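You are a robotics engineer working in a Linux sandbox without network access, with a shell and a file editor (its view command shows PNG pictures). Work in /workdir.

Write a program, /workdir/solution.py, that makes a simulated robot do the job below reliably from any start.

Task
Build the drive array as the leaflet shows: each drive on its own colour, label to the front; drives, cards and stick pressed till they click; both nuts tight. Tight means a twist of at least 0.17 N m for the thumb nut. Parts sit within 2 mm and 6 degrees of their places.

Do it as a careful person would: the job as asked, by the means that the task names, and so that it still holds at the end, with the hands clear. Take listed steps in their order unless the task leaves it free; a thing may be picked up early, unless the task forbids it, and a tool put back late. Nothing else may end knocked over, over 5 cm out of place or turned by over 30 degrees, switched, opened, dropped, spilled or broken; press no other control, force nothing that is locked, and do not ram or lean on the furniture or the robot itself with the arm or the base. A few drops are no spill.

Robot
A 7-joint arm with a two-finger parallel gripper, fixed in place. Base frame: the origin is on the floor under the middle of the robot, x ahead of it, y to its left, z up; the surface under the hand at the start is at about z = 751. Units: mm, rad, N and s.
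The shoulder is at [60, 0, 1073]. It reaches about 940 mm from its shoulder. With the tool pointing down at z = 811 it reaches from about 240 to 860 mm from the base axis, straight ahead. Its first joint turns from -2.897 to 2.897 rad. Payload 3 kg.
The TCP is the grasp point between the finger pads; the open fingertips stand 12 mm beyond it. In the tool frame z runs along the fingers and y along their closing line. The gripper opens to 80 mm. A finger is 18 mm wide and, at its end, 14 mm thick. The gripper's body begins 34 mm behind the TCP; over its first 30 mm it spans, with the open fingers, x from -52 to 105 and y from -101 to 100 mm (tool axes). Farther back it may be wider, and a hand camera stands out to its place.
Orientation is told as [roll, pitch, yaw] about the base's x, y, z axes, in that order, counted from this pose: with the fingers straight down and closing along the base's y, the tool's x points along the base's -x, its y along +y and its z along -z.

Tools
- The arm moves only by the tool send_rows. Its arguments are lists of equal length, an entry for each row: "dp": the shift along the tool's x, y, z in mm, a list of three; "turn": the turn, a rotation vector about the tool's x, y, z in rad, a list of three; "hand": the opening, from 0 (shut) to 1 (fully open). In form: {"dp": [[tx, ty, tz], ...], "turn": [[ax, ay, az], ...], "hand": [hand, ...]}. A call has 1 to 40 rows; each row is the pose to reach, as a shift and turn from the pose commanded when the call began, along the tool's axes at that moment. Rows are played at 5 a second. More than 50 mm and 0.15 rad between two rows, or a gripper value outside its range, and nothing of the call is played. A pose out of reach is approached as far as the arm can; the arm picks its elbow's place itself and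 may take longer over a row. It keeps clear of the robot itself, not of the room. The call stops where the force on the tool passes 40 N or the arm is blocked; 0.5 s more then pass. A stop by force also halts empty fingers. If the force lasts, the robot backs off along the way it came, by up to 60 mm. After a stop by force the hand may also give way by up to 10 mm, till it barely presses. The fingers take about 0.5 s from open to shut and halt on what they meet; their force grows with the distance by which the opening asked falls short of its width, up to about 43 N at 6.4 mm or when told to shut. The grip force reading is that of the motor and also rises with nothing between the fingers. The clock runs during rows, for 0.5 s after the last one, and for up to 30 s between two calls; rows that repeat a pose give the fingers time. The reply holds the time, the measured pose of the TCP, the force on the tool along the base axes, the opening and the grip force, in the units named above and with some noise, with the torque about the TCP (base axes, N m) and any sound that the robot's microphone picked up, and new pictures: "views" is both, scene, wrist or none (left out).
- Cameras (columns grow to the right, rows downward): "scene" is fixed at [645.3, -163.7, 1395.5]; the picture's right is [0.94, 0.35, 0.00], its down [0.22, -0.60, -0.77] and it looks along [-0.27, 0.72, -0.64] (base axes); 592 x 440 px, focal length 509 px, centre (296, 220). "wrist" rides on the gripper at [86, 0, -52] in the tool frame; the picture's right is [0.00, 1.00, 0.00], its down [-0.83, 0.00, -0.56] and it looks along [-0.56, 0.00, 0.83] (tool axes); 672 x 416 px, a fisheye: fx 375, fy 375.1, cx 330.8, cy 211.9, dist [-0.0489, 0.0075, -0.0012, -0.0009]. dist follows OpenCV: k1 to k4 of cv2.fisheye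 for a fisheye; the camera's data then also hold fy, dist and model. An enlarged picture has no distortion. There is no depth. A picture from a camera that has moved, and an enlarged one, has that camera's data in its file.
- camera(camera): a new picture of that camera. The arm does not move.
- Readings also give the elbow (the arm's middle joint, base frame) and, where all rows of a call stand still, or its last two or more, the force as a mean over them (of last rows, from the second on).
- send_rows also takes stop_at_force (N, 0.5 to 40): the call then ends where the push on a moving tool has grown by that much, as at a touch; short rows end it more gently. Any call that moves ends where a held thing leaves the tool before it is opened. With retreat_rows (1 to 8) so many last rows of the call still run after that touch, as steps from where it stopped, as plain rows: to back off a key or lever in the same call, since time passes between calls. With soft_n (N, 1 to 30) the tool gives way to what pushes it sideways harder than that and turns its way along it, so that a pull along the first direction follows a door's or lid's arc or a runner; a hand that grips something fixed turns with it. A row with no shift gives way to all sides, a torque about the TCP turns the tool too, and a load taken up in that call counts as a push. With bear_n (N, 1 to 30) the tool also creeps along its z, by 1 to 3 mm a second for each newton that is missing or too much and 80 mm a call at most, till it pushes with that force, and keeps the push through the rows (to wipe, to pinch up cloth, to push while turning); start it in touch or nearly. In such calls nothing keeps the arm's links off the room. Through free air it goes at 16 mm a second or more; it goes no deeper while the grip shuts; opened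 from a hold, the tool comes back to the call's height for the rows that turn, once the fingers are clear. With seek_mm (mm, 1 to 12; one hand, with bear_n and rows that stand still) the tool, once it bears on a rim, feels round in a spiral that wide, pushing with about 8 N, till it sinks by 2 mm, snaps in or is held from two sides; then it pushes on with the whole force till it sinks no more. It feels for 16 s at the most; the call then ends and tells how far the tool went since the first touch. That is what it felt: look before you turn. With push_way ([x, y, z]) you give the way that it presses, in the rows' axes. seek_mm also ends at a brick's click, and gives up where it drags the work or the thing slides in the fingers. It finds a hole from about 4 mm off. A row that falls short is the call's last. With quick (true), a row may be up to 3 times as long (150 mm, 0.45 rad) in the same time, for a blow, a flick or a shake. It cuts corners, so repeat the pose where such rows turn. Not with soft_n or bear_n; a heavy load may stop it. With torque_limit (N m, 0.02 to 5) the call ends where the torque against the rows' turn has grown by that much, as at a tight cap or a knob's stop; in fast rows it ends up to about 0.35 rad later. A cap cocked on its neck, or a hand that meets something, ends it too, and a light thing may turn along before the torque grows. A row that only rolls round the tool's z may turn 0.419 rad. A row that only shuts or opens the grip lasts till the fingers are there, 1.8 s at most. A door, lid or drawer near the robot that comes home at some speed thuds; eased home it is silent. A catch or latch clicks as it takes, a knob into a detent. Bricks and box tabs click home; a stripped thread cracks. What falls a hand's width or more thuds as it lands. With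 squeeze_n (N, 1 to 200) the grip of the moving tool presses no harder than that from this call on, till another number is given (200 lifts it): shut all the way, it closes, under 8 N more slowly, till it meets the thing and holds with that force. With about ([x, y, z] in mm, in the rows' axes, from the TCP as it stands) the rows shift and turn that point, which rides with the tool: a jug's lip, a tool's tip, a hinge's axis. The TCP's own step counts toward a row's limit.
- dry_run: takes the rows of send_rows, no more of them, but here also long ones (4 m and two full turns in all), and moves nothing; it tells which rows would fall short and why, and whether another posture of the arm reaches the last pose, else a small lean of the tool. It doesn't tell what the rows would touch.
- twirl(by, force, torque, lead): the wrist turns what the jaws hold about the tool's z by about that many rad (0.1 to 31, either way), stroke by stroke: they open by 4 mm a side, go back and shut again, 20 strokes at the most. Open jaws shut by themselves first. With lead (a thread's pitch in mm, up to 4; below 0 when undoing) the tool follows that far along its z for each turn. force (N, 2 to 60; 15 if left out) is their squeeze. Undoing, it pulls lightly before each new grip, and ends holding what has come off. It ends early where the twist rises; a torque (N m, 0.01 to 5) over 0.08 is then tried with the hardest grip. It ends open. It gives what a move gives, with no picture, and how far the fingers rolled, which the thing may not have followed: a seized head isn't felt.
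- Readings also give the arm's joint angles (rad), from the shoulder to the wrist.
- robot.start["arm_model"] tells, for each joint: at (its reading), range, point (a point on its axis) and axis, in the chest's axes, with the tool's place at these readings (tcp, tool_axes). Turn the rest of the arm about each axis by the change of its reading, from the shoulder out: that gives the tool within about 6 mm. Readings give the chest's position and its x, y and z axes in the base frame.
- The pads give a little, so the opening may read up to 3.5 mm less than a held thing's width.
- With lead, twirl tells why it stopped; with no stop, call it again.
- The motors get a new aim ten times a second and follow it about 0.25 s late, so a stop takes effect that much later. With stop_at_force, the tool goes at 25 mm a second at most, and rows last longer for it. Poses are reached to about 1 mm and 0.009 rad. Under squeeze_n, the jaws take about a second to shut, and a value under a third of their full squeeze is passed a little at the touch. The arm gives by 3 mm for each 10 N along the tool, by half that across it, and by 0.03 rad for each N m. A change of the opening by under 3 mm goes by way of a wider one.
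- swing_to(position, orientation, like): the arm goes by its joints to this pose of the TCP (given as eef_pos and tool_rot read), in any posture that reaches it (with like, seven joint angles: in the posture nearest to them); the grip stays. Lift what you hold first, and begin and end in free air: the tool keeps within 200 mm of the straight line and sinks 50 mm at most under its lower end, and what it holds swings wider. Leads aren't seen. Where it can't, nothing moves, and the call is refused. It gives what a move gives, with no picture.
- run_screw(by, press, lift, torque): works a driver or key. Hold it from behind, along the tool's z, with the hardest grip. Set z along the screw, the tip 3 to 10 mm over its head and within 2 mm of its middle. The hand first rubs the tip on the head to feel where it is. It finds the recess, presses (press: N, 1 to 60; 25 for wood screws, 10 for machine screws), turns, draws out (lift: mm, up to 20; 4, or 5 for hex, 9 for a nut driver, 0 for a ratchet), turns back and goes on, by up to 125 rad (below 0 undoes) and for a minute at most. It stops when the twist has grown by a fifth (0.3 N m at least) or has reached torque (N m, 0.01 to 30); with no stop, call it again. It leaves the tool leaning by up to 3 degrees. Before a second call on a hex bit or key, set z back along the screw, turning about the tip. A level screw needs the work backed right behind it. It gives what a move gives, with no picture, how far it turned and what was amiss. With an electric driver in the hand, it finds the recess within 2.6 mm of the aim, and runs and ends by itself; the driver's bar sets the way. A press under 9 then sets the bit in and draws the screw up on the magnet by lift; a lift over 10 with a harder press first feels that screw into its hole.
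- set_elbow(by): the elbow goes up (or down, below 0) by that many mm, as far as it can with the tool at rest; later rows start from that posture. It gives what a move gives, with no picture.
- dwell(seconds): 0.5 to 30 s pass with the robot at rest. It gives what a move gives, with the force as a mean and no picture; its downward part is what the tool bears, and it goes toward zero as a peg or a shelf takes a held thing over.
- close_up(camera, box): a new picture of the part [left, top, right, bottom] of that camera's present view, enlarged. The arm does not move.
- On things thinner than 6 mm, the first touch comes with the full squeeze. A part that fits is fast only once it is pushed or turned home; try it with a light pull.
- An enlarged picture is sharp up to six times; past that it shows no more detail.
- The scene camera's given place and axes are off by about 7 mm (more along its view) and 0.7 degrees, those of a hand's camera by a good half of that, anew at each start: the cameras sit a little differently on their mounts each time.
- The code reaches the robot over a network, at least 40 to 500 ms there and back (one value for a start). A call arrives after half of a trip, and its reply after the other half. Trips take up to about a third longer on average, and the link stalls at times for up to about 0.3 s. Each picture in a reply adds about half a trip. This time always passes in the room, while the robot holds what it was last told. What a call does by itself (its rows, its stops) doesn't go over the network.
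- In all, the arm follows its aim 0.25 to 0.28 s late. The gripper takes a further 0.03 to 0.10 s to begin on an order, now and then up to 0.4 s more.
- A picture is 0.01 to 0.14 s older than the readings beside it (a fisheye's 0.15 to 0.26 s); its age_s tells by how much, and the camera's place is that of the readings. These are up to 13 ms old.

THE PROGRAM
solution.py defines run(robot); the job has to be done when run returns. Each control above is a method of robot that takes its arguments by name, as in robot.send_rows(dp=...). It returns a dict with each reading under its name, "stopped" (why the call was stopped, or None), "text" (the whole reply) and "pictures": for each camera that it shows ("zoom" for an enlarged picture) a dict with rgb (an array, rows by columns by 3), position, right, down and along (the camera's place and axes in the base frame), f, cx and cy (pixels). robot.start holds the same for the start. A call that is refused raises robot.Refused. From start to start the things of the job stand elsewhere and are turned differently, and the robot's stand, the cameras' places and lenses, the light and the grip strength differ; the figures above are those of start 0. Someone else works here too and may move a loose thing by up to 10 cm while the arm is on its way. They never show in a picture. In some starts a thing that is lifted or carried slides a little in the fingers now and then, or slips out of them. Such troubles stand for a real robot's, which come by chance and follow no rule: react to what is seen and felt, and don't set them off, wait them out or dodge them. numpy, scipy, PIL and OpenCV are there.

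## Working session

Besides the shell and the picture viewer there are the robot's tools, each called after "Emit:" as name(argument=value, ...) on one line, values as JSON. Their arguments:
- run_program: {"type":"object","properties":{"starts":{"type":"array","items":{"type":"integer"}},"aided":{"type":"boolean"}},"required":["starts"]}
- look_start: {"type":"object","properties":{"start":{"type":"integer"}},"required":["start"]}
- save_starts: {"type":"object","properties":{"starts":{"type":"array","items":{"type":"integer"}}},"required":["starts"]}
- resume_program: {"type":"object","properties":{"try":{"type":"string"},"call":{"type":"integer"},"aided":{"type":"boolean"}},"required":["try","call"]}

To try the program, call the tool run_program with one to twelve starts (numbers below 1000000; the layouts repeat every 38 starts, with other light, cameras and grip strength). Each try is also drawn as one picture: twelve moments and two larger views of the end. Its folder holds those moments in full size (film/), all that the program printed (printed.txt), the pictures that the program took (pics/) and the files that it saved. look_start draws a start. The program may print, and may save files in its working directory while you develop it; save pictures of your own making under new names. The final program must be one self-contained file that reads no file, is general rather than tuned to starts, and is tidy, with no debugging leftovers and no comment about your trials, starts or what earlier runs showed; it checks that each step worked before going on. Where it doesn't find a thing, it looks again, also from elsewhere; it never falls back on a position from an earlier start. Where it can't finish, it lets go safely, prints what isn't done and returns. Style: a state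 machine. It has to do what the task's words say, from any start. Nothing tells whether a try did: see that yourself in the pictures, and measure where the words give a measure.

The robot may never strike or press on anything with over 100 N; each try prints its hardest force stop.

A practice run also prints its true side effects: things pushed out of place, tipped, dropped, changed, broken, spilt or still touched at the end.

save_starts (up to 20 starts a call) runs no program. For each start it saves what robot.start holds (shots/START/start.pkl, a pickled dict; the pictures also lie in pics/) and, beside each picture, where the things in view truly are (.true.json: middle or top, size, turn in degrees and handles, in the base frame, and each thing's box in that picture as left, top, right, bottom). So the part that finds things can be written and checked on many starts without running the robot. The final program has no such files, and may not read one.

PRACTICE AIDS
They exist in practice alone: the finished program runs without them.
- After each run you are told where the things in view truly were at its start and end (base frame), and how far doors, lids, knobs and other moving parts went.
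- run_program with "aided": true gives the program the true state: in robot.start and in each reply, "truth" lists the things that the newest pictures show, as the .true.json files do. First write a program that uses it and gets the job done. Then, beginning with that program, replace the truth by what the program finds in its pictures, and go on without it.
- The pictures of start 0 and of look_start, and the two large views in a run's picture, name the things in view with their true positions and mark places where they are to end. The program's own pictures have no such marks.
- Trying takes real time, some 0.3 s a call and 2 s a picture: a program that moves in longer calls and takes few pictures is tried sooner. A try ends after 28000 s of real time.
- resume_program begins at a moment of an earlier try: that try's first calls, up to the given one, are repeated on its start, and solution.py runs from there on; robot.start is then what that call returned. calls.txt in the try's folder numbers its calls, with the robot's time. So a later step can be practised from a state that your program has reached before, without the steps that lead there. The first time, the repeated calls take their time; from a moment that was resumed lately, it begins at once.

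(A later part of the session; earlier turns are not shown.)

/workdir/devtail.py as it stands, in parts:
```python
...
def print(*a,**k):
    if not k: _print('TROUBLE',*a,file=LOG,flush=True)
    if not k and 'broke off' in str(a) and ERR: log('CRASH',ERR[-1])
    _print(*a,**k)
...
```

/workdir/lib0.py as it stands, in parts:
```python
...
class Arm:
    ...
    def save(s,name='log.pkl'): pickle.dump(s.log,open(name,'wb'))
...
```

Emit:
run_program(starts=[324,325,326,327,328,329,330,331,332,333,334,335])

```text
start 324: the program ran to its end; ended at 2024 s after 901 calls; force stops 0; side effects: none; picture: runs/052_start324/film.png
truly, at the start (base frame, mm): array chassis middle [529.0, 54.0, 826.0], turned -83.0 degrees; guide comb middle [552.0, 386.0, 782.0], turned -44.0 degrees; long sleeve middle [331.0, 214.0, 780.0], turned 9.0 degrees; guide comb middle [557.0, 466.0, 782.0], turned -85.0 degrees; long sleeve middle [429.0, 475.0, 780.0], turned -167.0 degrees; top plate middle [392.0, 330.0, 762.0], turned -71.0 degrees; black fan middle [366.0, 123.0, 782.0], turned -175.0 degrees; white dust filter middle [628.0, -233.0, 788.0], turned -92.0 degrees; purple cache battery middle [449.0, -256.0, 773.0], turned -130.0 degrees; red array drive middle [629.0, 274.0, 813.0], turned -90.0 degrees; yellow array drive middle [569.0, 273.0, 813.0], turned -90.0 degrees; green array drive middle [659.0, 274.0, 813.0], turned -90.0 degrees; blue array drive middle [599.0, 274.0, 813.0], turned -90.0 degrees; thumb nut middle [394.0, -109.0, 762.0], turned -128.0 degrees; thumb nut middle [646.0, 127.0, 762.0], turned 78.0 degrees; red controller card middle [606.0, -141.0, 790.0], turned -92.0 degrees
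truly, at the end (base frame, mm): array chassis middle [528.0, 54.0, 826.0], turned -83.0 degrees; guide comb middle [534.0, 13.0, 796.0], turned -83.0 degrees; long sleeve middle [523.0, 97.0, 854.0], turned -85.0 degrees; guide comb middle [523.0, 95.0, 796.0], turned 97.0 degrees; long sleeve middle [534.0, 11.0, 854.0], turned 176.0 degrees; top plate middle [528.0, 54.0, 893.0], turned -83.0 degrees; black fan middle [552.0, -23.0, 796.0], turned 97.0 degrees; white dust filter middle [556.0, -54.0, 796.0], turned -83.0 degrees; purple cache battery middle [477.0, 157.0, 787.0], turned 97.0 degrees; red array drive middle [493.0, 50.0, 827.0], turned -83.0 degrees; yellow array drive middle [517.0, 53.0, 827.0], turned -83.0 degrees; green array drive middle [540.0, 56.0, 827.0], turned -83.0 degrees; blue array drive middle [564.0, 59.0, 827.0], turned -83.0 degrees; thumb nut middle [534.0, 11.0, 897.0], turned -120.0 degrees; thumb nut middle [523.0, 97.0, 897.0], turned 110.0 degrees; red controller card middle [519.0, 130.0, 798.0], turned -83.0 degrees
top plate: it is not where it was sought
The drive array is built.

start 325: the program ran to its end; ended at 1691 s after 750 calls; force stops 0; side effects: none; picture: runs/052_start325/film.png
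truly, at the start (base frame, mm): array chassis middle [340.0, 420.0, 826.0], turned 147.0 degrees; guide comb middle [108.0, 735.0, 782.0], turned 129.0 degrees; long sleeve middle [43.0, 586.0, 780.0], turned 83.0 degrees; guide comb middle [-8.0, 619.0, 782.0], turned -22.0 degrees; long sleeve middle [131.0, 827.0, 780.0], turned 134.0 degrees; top plate middle [83.0, 406.0, 762.0], turned 60.0 degrees; black fan middle [469.0, 508.0, 782.0], turned 97.0 degrees; white dust filter middle [603.0, 285.0, 788.0], turned -37.0 degrees; purple cache battery middle [406.0, 110.0, 773.0], turned -149.0 degrees; red array drive middle [200.0, 633.0, 813.0], turned -32.0 degrees; yellow array drive middle [167.0, 582.0, 813.0], turned -32.0 degrees; green array drive middle [216.0, 658.0, 813.0], turned -32.0 degrees; blue array drive middle [183.0, 607.0, 813.0], turned -32.0 degrees; thumb nut middle [222.0, 303.0, 762.0], turned -3.0 degrees; thumb nut middle [472.0, 166.0, 762.0], turned 30.0 degrees; red controller card middle [515.0, 320.0, 790.0], turned -37.0 degrees
truly, at the end (base frame, mm): array chassis middle [339.0, 419.0, 826.0], turned 146.0 degrees; guide comb middle [108.0, 735.0, 782.0], turned 129.0 degrees; long sleeve middle [43.0, 586.0, 780.0], turned 83.0 degrees; guide comb middle [-8.0, 619.0, 782.0], turned -22.0 degrees; top plate middle [83.0, 406.0, 762.0], turned 60.0 degrees; black fan middle [469.0, 508.0, 782.0], turned 97.0 degrees; white dust filter middle [603.0, 286.0, 788.0], turned -37.0 degrees; purple cache battery middle [450.0, 391.0, 787.0], turned -34.0 degrees; yellow array drive middle [167.0, 582.0, 813.0], turned -32.0 degrees; thumb nut middle [222.0, 303.0, 762.0], turned -3.0 degrees; thumb nut middle [472.0,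 166.0, 762.0], turned 30.0 degrees; red controller card middle [409.0, 200.0, 757.0], turned 180.0 degrees; teal memory module middle [416.0, 339.0, 781.0], turned 146.0 degrees; orange boot stick middle [542.0, 242.0, 782.0], turned -37.0 degrees; card stand middle [552.0, 292.0, 761.0], turned -37.0 degrees; platter middle [559.0, 35.0, 773.0], turned -45.0 degrees
red controller card: it cannot be pressed home
red controller card: it did not come free of its holder
red controller card: it did not come free of its holder
red controller card: it did not come free of its holder
red controller card: the fingers met something beside it
red controller card: it is not where it was sought
red controller card: the fingers met something beside it
red controller card: no grip takes it to its seat
red controller card: no grip takes it to its seat
red controller card: no grip takes it to its seat
red controller card: no grip takes it to its seat
red controller card: no grip takes it to its seat
red controller card: no grip takes it to its seat
Not done: red controller card, dust filter, orange stick, fan, first comb, second comb, first sleeve, second sleeve, green drive, blue drive, yellow drive, red drive, top plate, first thumb nut, second thumb nut

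start 326: the program ran to its end; ended at 1595 s after 720 calls; force stops 0; side effects: none; picture: runs/052_start326/film.png
truly, at the start (base frame, mm): array chassis middle [375.0, 392.0, 826.0], turned -45.0 degrees; guide comb middle [240.0, 688.0, 782.0], turned -126.0 degrees; long sleeve middle [139.0, 645.0, 780.0], turned 42.0 degrees; guide comb middle [48.0, 593.0, 782.0], turned 180.0 degrees; long sleeve middle [316.0, 624.0, 780.0], turned 147.0 degrees; top plate middle [170.0, 357.0, 762.0], turned -27.0 degrees; black fan middle [575.0, 395.0, 782.0], turned 22.0 degrees; white dust filter middle [600.0, 240.0, 788.0], turned -27.0 degrees; purple cache battery middle [351.0, 268.0, 773.0], turned 158.0 degrees; red array drive middle [243.0, 532.0, 813.0], turned -49.0 degrees; yellow array drive middle [198.0, 492.0, 813.0], turned -49.0 degrees; green array drive middle [265.0, 552.0, 813.0], turned -49.0 degrees; blue array drive middle [220.0, 512.0, 813.0], turned -49.0 degrees; thumb nut middle [327.0, 208.0, 762.0], turned -123.0 degrees; thumb nut middle [380.0, 113.0, 762.0], turned -74.0 degrees; red controller card middle [508.0, 258.0, 790.0], turned -27.0 degrees
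truly, at the end (base frame, mm): array chassis middle [375.0, 392.0, 826.0], turned -45.0 degrees; guide comb middle [346.0, 421.0, 796.0], turned 134.0 degrees; long sleeve middle [139.0, 645.0, 780.0], turned 42.0 degrees; guide comb middle [398.0, 385.0, 802.0], turned -42.0 degrees; long sleeve middle [316.0, 624.0, 780.0], turned 147.0 degrees; top plate middle [170.0, 357.0, 762.0], turned -27.0 degrees; black fan middle [440.0, 346.0, 796.0], turned 135.0 degrees; white dust filter middle [463.0, 323.0, 796.0], turned -45.0 degrees; purple cache battery middle [272.0, 443.0, 787.0], turned 134.0 degrees; red array drive middle [243.0, 532.0, 813.0], turned -49.0 degrees; yellow array drive middle [198.0, 492.0, 813.0], turned -49.0 degrees; green array drive middle [265.0, 552.0, 813.0], turned -49.0 degrees; blue array drive middle [220.0, 512.0, 813.0], turned -49.0 degrees; thumb nut middle [327.0, 208.0, 762.0], turned -123.0 degrees; thumb nut middle [380.0, 113.0, 762.0], turned -74.0 degrees; red controller card middle [320.0, 447.0, 798.0], turned -45.0 degrees
first comb: it has left the fingers
first comb: it cannot be pressed home
first comb: it is not where it was sought
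first comb: it is not where it was sought
first comb: it is not where it was sought
first comb: it is not where it was sought
first comb: it is not where it was sought
first comb: it is not where it was sought
first comb: it is not where it was sought
first comb: it is not where it was sought
first comb: it is not where it was sought
first comb: it is not where it was sought
first comb: it is not where it was sought
Not done: first comb, first sleeve, second sleeve, green drive, blue drive, yellow drive, red drive, top plate, first thumb nut, second thumb nut

start 327: the program ran to its end; ended at 2073 s after 857 calls; force stops 0; side effects: none; picture: runs/052_start327/film.png
truly, at the start (base frame, mm): array chassis middle [362.0, -339.0, 826.0], turned 137.0 degrees; guide comb middle [785.0, -139.0, 782.0], turned -15.0 degrees; long sleeve middle [679.0, -83.0, 780.0], turned -159.0 degrees; guide comb middle [730.0, -58.0, 782.0], turned 34.0 degrees; long sleeve middle [652.0, -117.0, 780.0], turned 68.0 degrees; top plate middle [500.0, -69.0, 762.0], turned 3.0 degrees; black fan middle [179.0, -404.0, 782.0], turned -133.0 degrees; white dust filter middle [283.0, -605.0, 788.0], turned -125.0 degrees; purple cache battery middle [160.0, -297.0, 773.0], turned 158.0 degrees; red array drive middle [635.0, -259.0, 813.0], turned -127.0 degrees; yellow array drive middle [587.0, -223.0, 813.0], turned -127.0 degrees; green array drive middle [659.0, -277.0, 813.0], turned -127.0 degrees; blue array drive middle [611.0, -241.0, 813.0], turned -127.0 degrees; thumb nut middle [450.0, -230.0, 762.0], turned 174.0 degrees; thumb nut middle [258.0, -393.0, 762.0], turned -64.0 degrees; red controller card middle [314.0, -515.0, 790.0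], turned -125.0 degrees
truly, at the end (base frame, mm): array chassis middle [361.0, -338.0, 826.0], turned 137.0 degrees; guide comb middle [391.0, -367.0, 796.0], turned -43.0 degrees; guide comb middle [331.0, -310.0, 796.0], turned 137.0 degrees; long sleeve middle [330.0, -308.0, 854.0], turned -95.0 degrees; top plate middle [361.0, -339.0, 893.0], turned -43.0 degrees; black fan middle [294.0, -295.0, 796.0], turned 137.0 degrees; white dust filter middle [271.0, -272.0, 796.0], turned 137.0 degrees; purple cache battery middle [465.0, -385.0, 787.0], turned -43.0 degrees; red array drive middle [386.0, -312.0, 827.0], turned 137.0 degrees; yellow array drive middle [369.0, -330.0, 827.0], turned 136.0 degrees; green array drive middle [353.0, -347.0, 827.0], turned 137.0 degrees; blue array drive middle [336.0, -365.0, 827.0], turned 136.0 degrees; thumb nut middle [392.0, -368.0, 897.0], turned -61.0 degrees; thumb nut middle [329.0, -309.0, 897.0], turned 76.0 degrees; red controller card middle [416.0, -392.0, 799.0], turned 137.0 degrees; teal memory module middle [423.0, -430.0, 781.0], turned -43.0 degrees
The drive array is built.

start 328: the program ran to its end; ended at 2493 s after 1141 calls; force stops 0; side effects: none; picture: runs/052_start328/film.png
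truly, at the start (base frame, mm): array chassis middle [436.0, 502.0, 826.0], turned 62.0 degrees; guide comb middle [204.0, 838.0, 782.0], turned -137.0 degrees; long sleeve middle [306.0, 592.0, 780.0], turned -26.0 degrees; guide comb middle [85.0, 752.0, 782.0], turned 41.0 degrees; long sleeve middle [406.0, 673.0, 780.0], turned 152.0 degrees; top plate middle [173.0, 552.0, 762.0], turned -27.0 degrees; black fan middle [571.0, 237.0, 782.0], turned 32.0 degrees; white dust filter middle [680.0, 337.0, 788.0], turned -49.0 degrees; purple cache battery middle [350.0, 297.0, 773.0], turned 159.0 degrees; red array drive middle [269.0, 711.0, 813.0], turned -52.0 degrees; yellow array drive middle [222.0, 674.0, 813.0], turned -52.0 degrees; green array drive middle [293.0, 730.0, 813.0], turned -52.0 degrees; blue array drive middle [246.0, 693.0, 813.0], turned -52.0 degrees; thumb nut middle [16.0, 617.0, 762.0], turned 41.0 degrees; thumb nut middle [441.0, 223.0, 762.0], turned 116.0 degrees; red controller card middle [601.0, 389.0, 790.0], turned -49.0 degrees
truly, at the end (base frame, mm): array chassis middle [435.0, 502.0, 826.0], turned 62.0 degrees; guide comb middle [416.0, 466.0, 796.0], turned -118.0 degrees; guide comb middle [455.0, 539.0, 796.0], turned 61.0 degrees; long sleeve middle [415.0, 464.0, 854.0], turned 20.0 degrees; top plate middle [435.0, 502.0, 893.0], turned -118.0 degrees; white dust filter middle [475.0, 607.0, 796.0], turned 62.0 degrees; purple cache battery middle [417.0, 390.0, 787.0], turned 62.0 degrees; red array drive middle [467.0, 485.0, 827.0], turned 62.0 degrees; yellow array drive middle [446.0, 497.0, 827.0], turned 62.0 degrees; green array drive middle [425.0, 508.0, 827.0], turned 62.0 degrees; blue array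 drive middle [404.0, 519.0, 827.0], turned 62.0 degrees; thumb nut middle [456.0, 540.0, 897.0], turned 2.0 degrees; thumb nut middle [415.0, 464.0, 897.0], turned 26.0 degrees; red controller card middle [399.0, 435.0, 798.0], turned 61.0 degrees; teal memory module middle [363.0, 419.0, 781.0], turned -119.0 degrees; orange boot stick middle [523.0, 563.0, 790.0], turned -118.0 degrees
green drive: it has left the fingers
yellow drive: it has left the fingers
yellow drive: the hand has no room for it
yellow drive: it is not where it was sought
yellow drive: it did not come free of its holder
yellow drive: it is not where it was sought
yellow drive: it is not where it was sought
The drive array is built.

start 329: the program ran to its end; ended at 2121 s after 896 calls; force stops 0; side effects: none; picture: runs/052_start329/film.png
truly, at the start (base frame, mm): array chassis middle [462.0, 19.0, 826.0], turned -116.0 degrees; guide comb middle [408.0, 365.0, 782.0], turned 106.0 degrees; long sleeve middle [320.0, 133.0, 780.0], turned -168.0 degrees; guide comb middle [628.0, 182.0, 782.0], turned -15.0 degrees; long sleeve middle [288.0, 362.0, 780.0], turned 77.0 degrees; top plate middle [343.0, 250.0, 762.0], turned 80.0 degrees; black fan middle [290.0, -7.0, 782.0], turned -43.0 degrees; white dust filter middle [579.0, -263.0, 788.0], turned -94.0 degrees; purple cache battery middle [334.0, -171.0, 773.0], turned 42.0 degrees; red array drive middle [517.0, 249.0, 813.0], turned -79.0 degrees; yellow array drive middle [458.0, 238.0, 813.0], turned -79.0 degrees; green array drive middle [546.0, 255.0, 813.0], turned -79.0 degrees; blue array drive middle [487.0, 244.0, 813.0], turned -79.0 degrees; thumb nut middle [391.0, -182.0, 762.0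], turned 123.0 degrees; thumb nut middle [424.0, -244.0, 762.0], turned 19.0 degrees; red controller card middle [561.0, -170.0, 790.0], turned -94.0 degrees
truly, at the end (base frame, mm): array chassis middle [461.0, 19.0, 826.0], turned -116.0 degrees; guide comb middle [443.0, -19.0, 796.0], turned -116.0 degrees; guide comb middle [479.0, 56.0, 796.0], turned 64.0 degrees; long sleeve middle [442.0, -21.0, 854.0], turned -59.0 degrees; top plate middle [461.0, 19.0, 893.0], turned 64.0 degrees; black fan middle [439.0, -58.0, 796.0], turned -116.0 degrees; white dust filter middle [425.0, -87.0, 796.0], turned -116.0 degrees; purple cache battery middle [474.0, 132.0, 787.0], turned 64.0 degrees; red array drive middle [429.0, 35.0, 827.0], turned -116.0 degrees; yellow array drive middle [450.0, 24.0, 827.0], turned -116.0 degrees; green array drive middle [472.0, 14.0, 827.0], turned -116.0 degrees; blue array drive middle [493.0, 3.0, 827.0], turned -116.0 degrees; thumb nut middle [442.0, -20.0, 897.0], turned 131.0 degrees; thumb nut middle [480.0, 58.0, 897.0], turned -9.0 degrees; red controller card middle [495.0, 88.0, 798.0], turned -116.0 degrees; orange boot stick middle [376.0, -45.0, 790.0], turned 64.0 degrees
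purple battery: it has left the fingers
The drive array is built.

start 330: the program ran to its end; ended at 2197 s after 977 calls; force stops 0; side effects: none; picture: runs/052_start330/film.png
truly, at the start (base frame, mm): array chassis middle [324.0, 485.0, 826.0], turned -47.0 degrees; guide comb middle [110.0, 533.0, 782.0], turned 166.0 degrees; long sleeve middle [-21.0, 735.0, 780.0], turned -23.0 degrees; guide comb middle [106.0, 737.0, 782.0], turned -81.0 degrees; long sleeve middle [171.0, 436.0, 780.0], turned -65.0 degrees; top plate middle [21.0, 621.0, 762.0], turned -148.0 degrees; black fan middle [260.0, 345.0, 782.0], turned 41.0 degrees; white dust filter middle [567.0, 311.0, 788.0], turned -49.0 degrees; purple cache battery middle [464.0, 179.0, 773.0], turned 139.0 degrees; red array drive middle [202.0, 666.0, 813.0], turned -44.0 degrees; yellow array drive middle [160.0, 623.0, 813.0], turned -44.0 degrees; green array drive middle [223.0, 687.0, 813.0], turned -44.0 degrees; blue array drive middle [181.0, 644.0, 813.0], turned -44.0 degrees; thumb nut middle [359.0, 654.0, 762.0], turned -88.0 degrees; thumb nut middle [453.0, 553.0, 762.0], turned -13.0 degrees; red controller card middle [487.0, 363.0, 790.0], turned -49.0 degrees
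truly, at the end (base frame, mm): array chassis middle [324.0, 485.0, 826.0], turned -47.0 degrees; guide comb middle [296.0, 516.0, 796.0], turned 133.0 degrees; long sleeve middle [354.0, 453.0, 854.0], turned -10.0 degrees; guide comb middle [352.0, 454.0, 796.0], turned -47.0 degrees; top plate middle [324.0, 484.0, 893.0], turned -47.0 degrees; black fan middle [388.0, 436.0, 796.0], turned -47.0 degrees; white dust filter middle [409.0, 412.0, 796.0], turned 133.0 degrees; purple cache battery middle [223.0, 539.0, 787.0], turned -47.0 degrees; red array drive middle [298.0, 460.0, 827.0], turned -47.0 degrees; thumb nut middle [295.0, 517.0, 897.0], turned 9.0 degrees; thumb nut middle [353.0, 453.0, 897.0], turned 5.0 degrees; red controller card middle [273.0, 542.0, 799.0], turned -47.0 degrees; teal memory module middle [269.0, 581.0, 781.0], turned 133.0 degrees; orange boot stick middle [353.0, 382.0, 790.0], turned 133.0 degrees; card stand middle [519.0, 329.0, 761.0], turned -48.0 degrees; platter middle [559.0, 106.0, 773.0], turned -45.0 degrees
fan: it has left the fingers
fan: it is not at its seat
fan: the fingers did not close on it
fan: the fingers did not close on it
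The drive array is built.

start 331: the program ran to its end; ended at 2424 s after 943 calls; force stops 0; side effects: none; picture: runs/052_start331/film.png
truly, at the start (base frame, mm): array chassis middle [592.0, 166.0, 826.0], turned -91.0 degrees; guide comb middle [651.0, 487.0, 782.0], turned 141.0 degrees; long sleeve middle [696.0, 577.0, 780.0], turned 139.0 degrees; guide comb middle [528.0, 555.0, 782.0], turned -80.0 degrees; long sleeve middle [436.0, 560.0, 780.0], turned -16.0 degrees; top plate middle [450.0, 406.0, 762.0], turned -65.0 degrees; black fan middle [407.0, 67.0, 782.0], turned -170.0 degrees; white dust filter middle [577.0, -102.0, 788.0], turned -90.0 degrees; purple cache battery middle [465.0, 223.0, 773.0], turned -152.0 degrees; red array drive middle [623.0, 364.0, 813.0], turned -89.0 degrees; yellow array drive middle [563.0, 363.0, 813.0], turned -89.0 degrees; green array drive middle [653.0, 365.0, 813.0], turned -89.0 degrees; blue array drive middle [593.0, 364.0, 813.0], turned -89.0 degrees; thumb nut middle [710.0, 207.0, 762.0], turned -135.0 degrees; thumb nut middle [682.0, 5.0, 762.0], turned -89.0 degrees; red controller card middle [552.0, -11.0, 790.0], turned -90.0 degrees
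truly, at the end (base frame, mm): array chassis middle [592.0, 167.0, 826.0], turned -91.0 degrees; guide comb middle [591.0, 126.0, 796.0], turned -91.0 degrees; long sleeve middle [593.0, 211.0, 854.0], turned -103.0 degrees; guide comb middle [592.0, 209.0, 796.0], turned 89.0 degrees; long sleeve middle [591.0, 124.0, 854.0], turned -92.0 degrees; top plate middle [592.0, 167.0, 893.0], turned -91.0 degrees; black fan middle [604.0, 88.0, 796.0], turned 89.0 degrees; white dust filter middle [604.0, 56.0, 796.0], turned -91.0 degrees; purple cache battery middle [556.0, 275.0, 787.0], turned 89.0 degrees; red array drive middle [556.0, 168.0, 827.0], turned -91.0 degrees; yellow array drive middle [580.0, 167.0, 827.0], turned -91.0 degrees; green array drive middle [604.0, 167.0, 827.0], turned -91.0 degrees; blue array drive middle [628.0, 167.0, 827.0], turned -91.0 degrees; thumb nut middle [591.0, 124.0, 897.0], turned -8.0 degrees; thumb nut middle [592.0, 211.0, 897.0], turned -23.0 degrees; red controller card middle [593.0, 244.0, 798.0], turned -91.0 degrees
top plate: it is not where it was sought
The drive array is built.

start 332: the program ran to its end; ended at 1977 s after 862 calls; force stops 1, the hardest at 40 N; side effects: none; picture: runs/052_start332/film.png
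truly, at the start (base frame, mm): array chassis middle [427.0, 403.0, 826.0], turned 56.0 degrees; guide comb middle [186.0, 714.0, 782.0], turned 136.0 degrees; long sleeve middle [280.0, 469.0, 780.0], turned 120.0 degrees; guide comb middle [86.0, 559.0, 782.0], turned -154.0 degrees; long sleeve middle [86.0, 478.0, 780.0], turned 58.0 degrees; top plate middle [146.0, 414.0, 762.0], turned -133.0 degrees; black fan middle [203.0, 304.0, 782.0], turned -19.0 degrees; white dust filter middle [638.0, 249.0, 788.0], turned -54.0 degrees; purple cache battery middle [321.0, 180.0, 773.0], turned -139.0 degrees; red array drive middle [234.0, 591.0, 813.0], turned -52.0 degrees; yellow array drive middle [186.0, 554.0, 813.0], turned -52.0 degrees; green array drive middle [258.0, 609.0, 813.0], turned -52.0 degrees; blue array drive middle [210.0, 573.0, 813.0], turned -52.0 degrees; thumb nut middle [348.0, 240.0, 762.0], turned -101.0 degrees; thumb nut middle [434.0, 132.0, 762.0], turned -132.0 degrees; red controller card middle [564.0, 308.0, 790.0], turned -54.0 degrees
truly, at the end (base frame, mm): array chassis middle [426.0, 403.0, 826.0], turned 56.0 degrees; guide comb middle [402.0, 369.0, 796.0], turned -124.0 degrees; long sleeve middle [401.0, 367.0, 854.0], turned -13.0 degrees; guide comb middle [449.0, 437.0, 796.0], turned 56.0 degrees; top plate middle [427.0, 403.0, 893.0], turned 55.0 degrees; black fan middle [459.0, 476.0, 796.0], turned 56.0 degrees; white dust filter middle [477.0, 503.0, 796.0], turned 56.0 degrees; purple cache battery middle [396.0, 293.0, 787.0], turned -125.0 degrees; red array drive middle [456.0, 383.0, 827.0], turned 55.0 degrees; yellow array drive middle [436.0, 396.0, 827.0], turned 56.0 degrees; green array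 drive middle [416.0, 410.0, 827.0], turned 55.0 degrees; blue array drive middle [396.0, 423.0, 827.0], turned 55.0 degrees; thumb nut middle [402.0, 367.0, 897.0], turned 96.0 degrees; thumb nut middle [450.0, 439.0, 897.0], turned -70.0 degrees; red controller card middle [383.0, 340.0, 798.0], turned 55.0 degrees; teal memory module middle [345.0, 327.0, 781.0], turned -124.0 degrees
yellow drive: it does not go in
The drive array is built.

start 333: the program ran to its end; ended at 1776 s after 812 calls; force stops 0; side effects: none; picture: runs/052_start333/film.png
truly, at the start (base frame, mm): array chassis middle [494.0, 446.0, 826.0], turned -25.0 degrees; guide comb middle [388.0, 639.0, 782.0], turned 177.0 degrees; long sleeve middle [48.0, 524.0, 780.0], turned -153.0 degrees; guide comb middle [118.0, 658.0, 782.0], turned -82.0 degrees; long sleeve middle [301.0, 691.0, 780.0], turned -66.0 degrees; top plate middle [177.0, 433.0, 762.0], turned 74.0 degrees; black fan middle [375.0, 229.0, 782.0], turned -106.0 degrees; white dust filter middle [692.0, 244.0, 788.0], turned -51.0 degrees; purple cache battery middle [497.0, 200.0, 773.0], turned -134.0 degrees; red array drive middle [284.0, 571.0, 813.0], turned -43.0 degrees; yellow array drive middle [243.0, 527.0, 813.0], turned -43.0 degrees; green array drive middle [304.0, 592.0, 813.0], turned -43.0 degrees; blue array drive middle [264.0, 549.0, 813.0], turned -43.0 degrees; thumb nut middle [154.0, 592.0, 762.0], turned -165.0 degrees; thumb nut middle [528.0, 129.0, 762.0], turned -71.0 degrees; red controller card middle [615.0, 299.0, 790.0], turned -51.0 degrees
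truly, at the end (base frame, mm): array chassis middle [493.0, 446.0, 826.0], turned -25.0 degrees; guide comb middle [456.0, 463.0, 796.0], turned 155.0 degrees; long sleeve middle [533.0, 428.0, 854.0], turned 177.0 degrees; guide comb middle [531.0, 428.0, 796.0], turned -25.0 degrees; long sleeve middle [454.0, 464.0, 854.0], turned 133.0 degrees; top plate middle [494.0, 446.0, 893.0], turned -25.0 degrees; black fan middle [571.0, 426.0, 796.0], turned 155.0 degrees; white dust filter middle [600.0, 412.0, 796.0], turned 155.0 degrees; purple cache battery middle [380.0, 456.0, 787.0], turned 155.0 degrees; red array drive middle [478.0, 413.0, 827.0], turned -25.0 degrees; thumb nut middle [533.0, 428.0, 897.0], turned 81.0 degrees; thumb nut middle [454.0, 464.0, 897.0], turned -54.0 degrees; red controller card middle [424.0, 478.0, 798.0], turned -25.0 degrees; teal memory module middle [405.0, 513.0, 781.0], turned 156.0 degrees; orange boot stick middle [560.0, 362.0, 790.0], turned -25.0 degrees; card stand middle [645.0, 263.0, 761.0], turned -51.0 degrees
The drive array is built.

start 334: the program ran to its end; ended at 1964 s after 867 calls; force stops 0; side effects: none; picture: runs/052_start334/film.png
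truly, at the start (base frame, mm): array chassis middle [478.0, 390.0, 826.0], turned 36.0 degrees; guide comb middle [235.0, 685.0, 782.0], turned 145.0 degrees; long sleeve middle [237.0, 602.0, 780.0], turned -98.0 degrees; guide comb middle [54.0, 644.0, 782.0], turned 110.0 degrees; long sleeve middle [354.0, 426.0, 780.0], turned 95.0 degrees; top plate middle [177.0, 460.0, 762.0], turned -142.0 degrees; black fan middle [621.0, 127.0, 782.0], turned -139.0 degrees; white dust filter middle [726.0, 249.0, 788.0], turned -47.0 degrees; purple cache battery middle [481.0, 100.0, 773.0], turned 152.0 degrees; red array drive middle [357.0, 556.0, 813.0], turned -62.0 degrees; yellow array drive middle [304.0, 528.0, 813.0], turned -62.0 degrees; green array drive middle [384.0, 571.0, 813.0], turned -62.0 degrees; blue array drive middle [331.0, 542.0, 813.0], turned -62.0 degrees; thumb nut middle [78.0, 498.0, 762.0], turned 45.0 degrees; thumb nut middle [351.0, 219.0, 762.0], turned -172.0 degrees; red controller card middle [646.0, 299.0, 790.0], turned -47.0 degrees
truly, at the end (base frame, mm): array chassis middle [478.0, 391.0, 826.0], turned 37.0 degrees; guide comb middle [445.0, 366.0, 796.0], turned -144.0 degrees; guide comb middle [512.0, 415.0, 796.0], turned 37.0 degrees; long sleeve middle [444.0, 365.0, 854.0], turned -77.0 degrees; top plate middle [478.0, 390.0, 893.0], turned 37.0 degrees; black fan middle [533.0, 449.0, 796.0], turned -144.0 degrees; white dust filter middle [559.0, 468.0, 796.0], turned 36.0 degrees; purple cache battery middle [414.0, 296.0, 787.0], turned 37.0 degrees; red array drive middle [500.0, 362.0, 827.0], turned 37.0 degrees; yellow array drive middle [485.0, 381.0, 827.0], turned 37.0 degrees; green array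 drive middle [471.0, 401.0, 827.0], turned 37.0 degrees; blue array drive middle [457.0, 420.0, 827.0], turned 36.0 degrees; thumb nut middle [513.0, 417.0, 897.0], turned -7.0 degrees; thumb nut middle [443.0, 365.0, 897.0], turned 60.0 degrees; red controller card middle [416.0, 345.0, 798.0], turned 37.0 degrees; teal memory module middle [377.0, 346.0, 781.0], turned -144.0 degrees
The drive array is built.

start 335: the program ran to its end; ended at 2664 s after 1086 calls; force stops 0; side effects: none; picture: runs/052_start335/film.png
truly, at the start (base frame, mm): array chassis middle [461.0, 396.0, 826.0], turned 125.0 degrees; guide comb middle [113.0, 598.0, 782.0], turned -96.0 degrees; long sleeve middle [237.0, 683.0, 780.0], turned 92.0 degrees; guide comb middle [192.0, 727.0, 782.0], turned -38.0 degrees; long sleeve middle [291.0, 279.0, 780.0], turned 54.0 degrees; top plate middle [188.0, 465.0, 762.0], turned -120.0 degrees; black fan middle [438.0, 179.0, 782.0], turned 151.0 degrees; white dust filter middle [716.0, 257.0, 788.0], turned -48.0 degrees; purple cache battery middle [605.0, 97.0, 773.0], turned 63.0 degrees; red array drive middle [341.0, 584.0, 813.0], turned -57.0 degrees; yellow array drive middle [291.0, 551.0, 813.0], turned -57.0 degrees; green array drive middle [366.0, 601.0, 813.0], turned -57.0 degrees; blue array drive middle [316.0, 568.0, 813.0], turned -57.0 degrees; thumb nut middle [509.0, 166.0, 762.0], turned 131.0 degrees; thumb nut middle [308.0, 351.0, 762.0], turned -143.0 degrees; red controller card middle [636.0, 308.0, 790.0], turned -48.0 degrees
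truly, at the end (base frame, mm): array chassis middle [460.0, 395.0, 826.0], turned 125.0 degrees; guide comb middle [484.0, 361.0, 796.0], turned -55.0 degrees; long sleeve middle [485.0, 359.0, 854.0], turned 45.0 degrees; guide comb middle [437.0, 430.0, 796.0], turned 125.0 degrees; long sleeve middle [436.0, 431.0, 854.0], turned -118.0 degrees; top plate middle [461.0, 395.0, 893.0], turned 125.0 degrees; black fan middle [404.0, 453.0, 796.0], turned -55.0 degrees; white dust filter middle [386.0, 478.0, 796.0], turned -56.0 degrees; purple cache battery middle [553.0, 329.0, 787.0], turned 125.0 degrees; red array drive middle [490.0, 416.0, 827.0], turned 124.0 degrees; yellow array drive middle [470.0, 402.0, 827.0], turned 125.0 degrees; green array drive middle [451.0, 388.0, 827.0], turned 125.0 degrees; blue array drive middle [431.0, 375.0, 827.0], turned 125.0 degrees; thumb nut middle [485.0, 360.0, 897.0], turned 112.0 degrees; thumb nut middle [436.0, 431.0, 897.0], turned -6.0 degrees; red controller card middle [504.0, 332.0, 798.0], turned 125.0 degrees
orange stick: it has left the fingers
orange stick: the hand has no room for it
second comb: it has left the fingers
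first sleeve: it slid in the fingers
The drive array is built.
```

```bash
cd /workdir && cmp solution.py runs/052_start335/solution.py && echo same && cat > t92.py <<'EOF'
import numpy as np
seat=dict(comb=[(41.5,0),(-41.5,0)],sleeve=[(43.5,0),(-43.5,0)],nut=[(43.5,0),(-43.5,0)],plate=[(0,0)],fan=[(79.5,14.5)],filter=[(110.4,14.5)],battery=[(-107.3,-37.6)],
 red=[(0,-36)],yellow=[(0,-12)],green=[(0,12)],blue=[(0,36)],card=[(-77,0)],memory=[(-108,24)],stick=[(95,-48)])
D={324:"528 54 -83;comb 534 13 -83;sleeve 523 97;comb 523 95 97;sleeve 534 11;plate 528 54 -83;fan 552 -23 97;filter 556 -54 -83;battery 477 157 97;red 493 50 -83;yellow 517 53 -83;green 540 56 -83;blue 564 59 -83;nut 534 11;nut 523 97;card 519 130 -83",
327:"361 -338 137;comb 391 -367 -43;comb 331 -310 137;sleeve 330 -308;plate 361 -339 -43;fan 294 -295 137;filter 271 -272 137;battery 465 -385 -43;red 386 -312 137;yellow 369 -330 136;green 353 -347 137;blue 336 -365 136;nut 392 -368;nut 329 -309;card 416 -392 137;memory 423 -430 -43",
328:"435 502 62;comb 416 466 -118;comb 455 539 61;sleeve 415 464;plate 435 502 -118;filter 475 607 62;battery 417 390 62;red 467 485 62;yellow 446 497 62;green 425 508 62;blue 404 519 62;nut 456 540;nut 415 464;card 399 435 61;memory 363 419 -119;stick 523 563 -118",
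329:"461 19 -116;comb 443 -19 -116;comb 479 56 64;sleeve 442 -21;plate 461 19 64;fan 439 -58 -116;filter 425 -87 -116;battery 474 132 64;red 429 35 -116;yellow 450 24 -116;green 472 14 -116;blue 493 3 -116;nut 442 -20;nut 480 58;card 495 88 -116;stick 376 -45 64",
330:"324 485 -47;comb 296 516 133;sleeve 354 453;comb 352 454 -47;plate 324 484 -47;fan 388 436 -47;filter 409 412 133;battery 223 539 -47;red 298 460 -47;nut 295 517;nut 353 453;card 273 542 -47;memory 269 581 133;stick 353 382 133",
331:"592 167 -91;comb 591 126 -91;sleeve 593 211;comb 592 209 89;sleeve 591 124;plate 592 167 -91;fan 604 88 89;filter 604 56 -91;battery 556 275 89;red 556 168 -91;yellow 580 167 -91;green 604 167 -91;blue 628 167 -91;nut 591 124;nut 592 211;card 593 244 -91",
332:"426 403 56;comb 402 369 -124;sleeve 401 367;comb 449 437 56;plate 427 403 55;fan 459 476 56;filter 477 503 56;battery 396 293 -125;red 456 383 55;yellow 436 396 56;green 416 410 55;blue 396 423 55;nut 402 367;nut 450 439;card 383 340 55;memory 345 327 -124",
333:"493 446 -25;comb 456 463 155;sleeve 533 428;comb 531 428 -25;sleeve 454 464;plate 494 446 -25;fan 571 426 155;filter 600 412 155;battery 380 456 155;red 478 413 -25;nut 533 428;nut 454 464;card 424 478 -25;memory 405 513 156;stick 560 362 -25",
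334:"478 391 37;comb 445 366 -144;comb 512 415 37;sleeve 444 365;plate 478 390 37;fan 533 449 -144;filter 559 468 36;battery 414 296 37;red 500 362 37;yellow 485 381 37;green 471 401 37;blue 457 420 36;nut 513 417;nut 443 365;card 416 345 37;memory 377 346 -144",
335:"460 395 125;comb 484 361 -55;sleeve 485 359;comb 437 430 125;sleeve 436 431;plate 461 395 125;fan 404 453 -55;filter 386 478 -56;battery 553 329 125;red 490 416 124;yellow 470 402 125;green 451 388 125;blue 431 375 125;nut 485 360;nut 436 431;card 504 332 125"}
for n,s in D.items():
    h,*ps=s.split(';'); x,y,a=map(float,h.split()); best=None
    for da in np.linspace(-.5,.5,5):
        c,sn=np.cos(np.radians(a+da)),np.sin(np.radians(a+da)); out=[]
        for p in ps:
            k,*v=p.split(); v=list(map(float,v)); d=np.array([[c,sn],[-sn,c]])@(v[0]-x,v[1]-y)
            per=360 if k in('red','yellow','green','blue','card') else 180
            out.append((min(np.hypot(*(d-q)) for q in seat[k]),abs((v[2]-a+per/2)%per-per/2) if len(v)>2 else 0,k))
        if best is None or max(out)[0]<max(best)[0]: best=out
    print(n,len(best),'parts; worst %.1f mm (%s), %d deg'%(max(best)[0],max(best)[2],max(o[1] for o in best)))
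EOF
python3 t92.py
python3 - <<'EOF'
from PIL import Image
o=Image.new('RGB',(1280,1200))
for i,n in enumerate((328,330,333)):
    o.paste(Image.open('/workdir/runs/052_start%d/film.png'%n).crop((0,600,1280,1000)),(0,400*i))
o.save('/workdir/tmp/v.png')
EOF
```

```text
same
324 15 parts; worst 1.2 mm (battery), 0 deg
327 15 parts; worst 1.4 mm (fan), 1 deg
328 15 parts; worst 1.0 mm (filter), 1 deg
329 15 parts; worst 0.9 mm (sleeve), 0 deg
330 13 parts; worst 1.4 mm (filter), 0 deg
331 15 parts; worst 1.1 mm (fan), 0 deg
332 15 parts; worst 1.0 mm (plate), 1 deg
333 14 parts; worst 1.2 mm (filter), 1 deg
334 15 parts; worst 1.0 mm (plate), 1 deg
335 15 parts; worst 1.5 mm (fan), 1 deg
```

View /workdir/tmp/v.png

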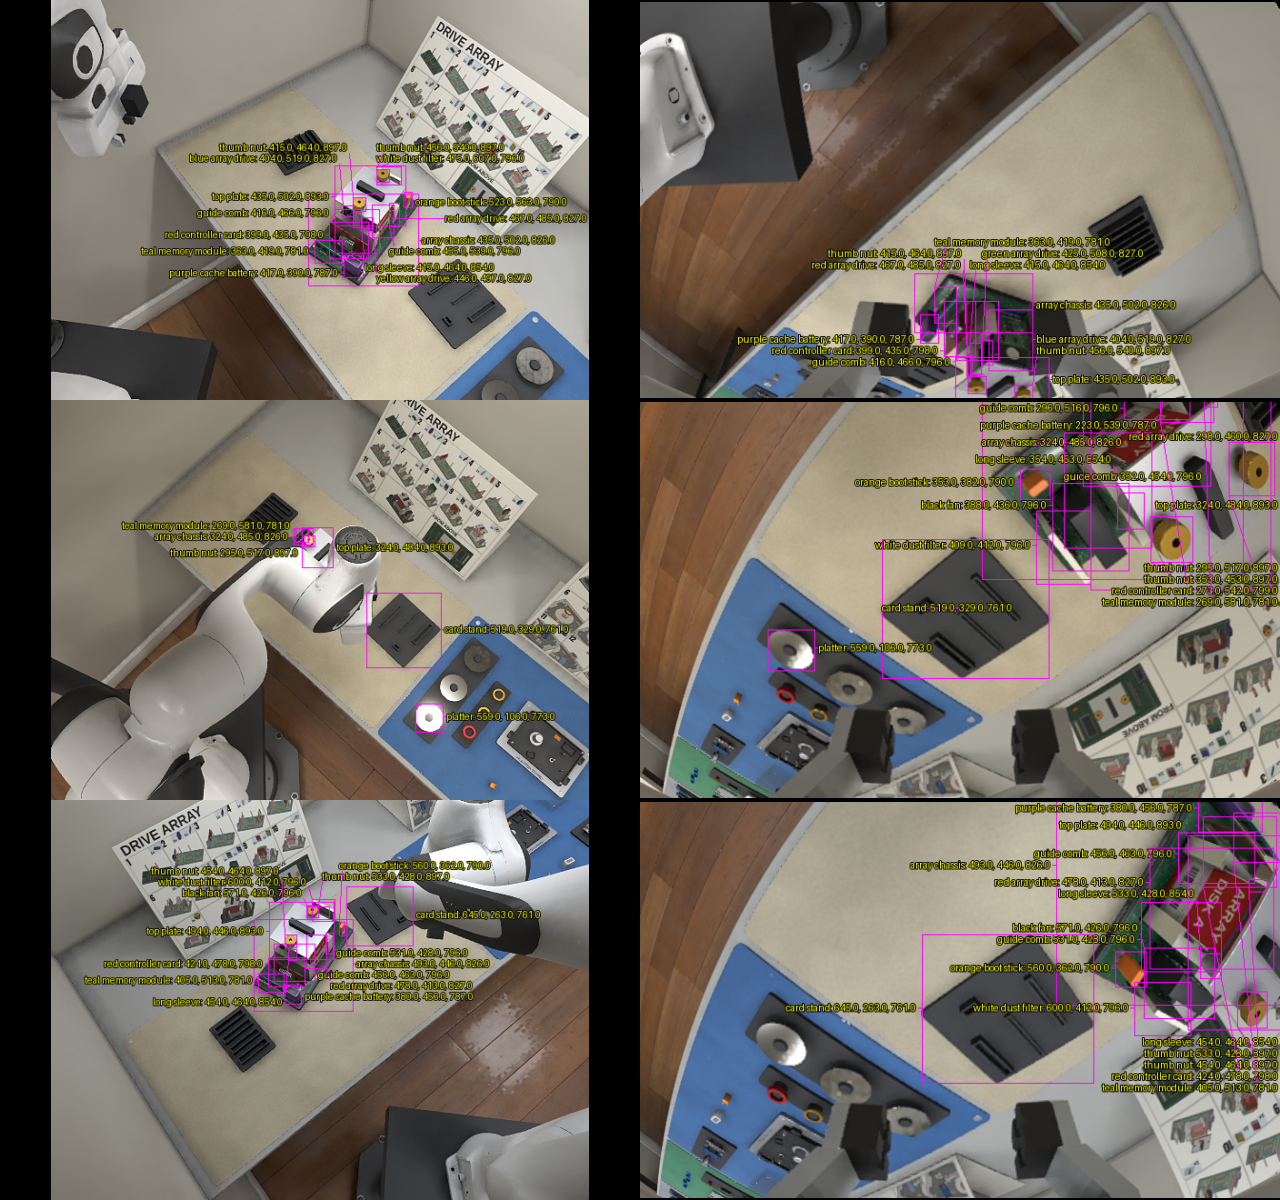

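View /workdir/runs/052_start325/film.png

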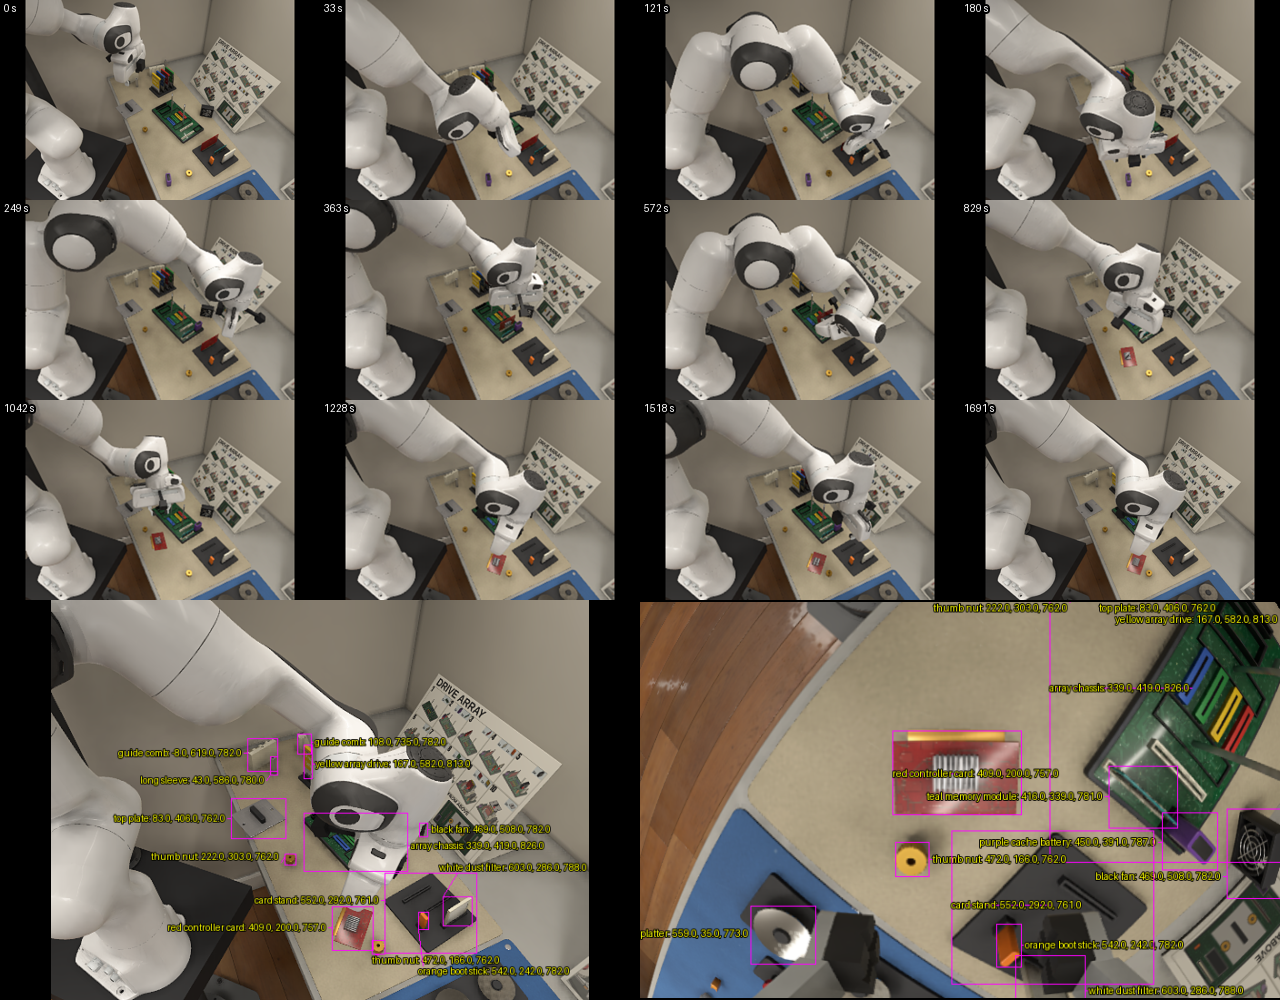

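View /workdir/runs/052_start326/film.png

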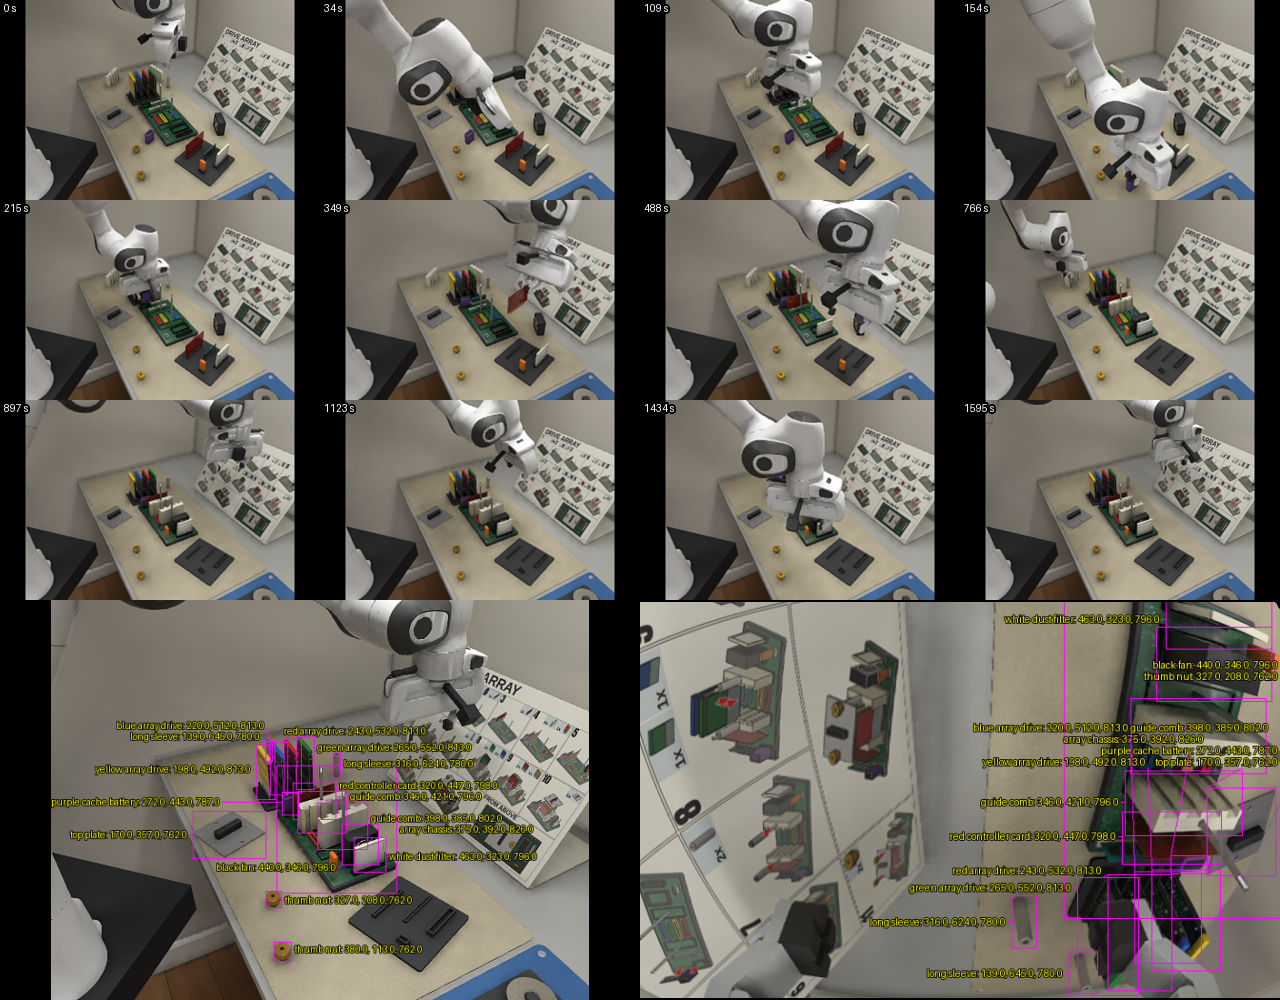

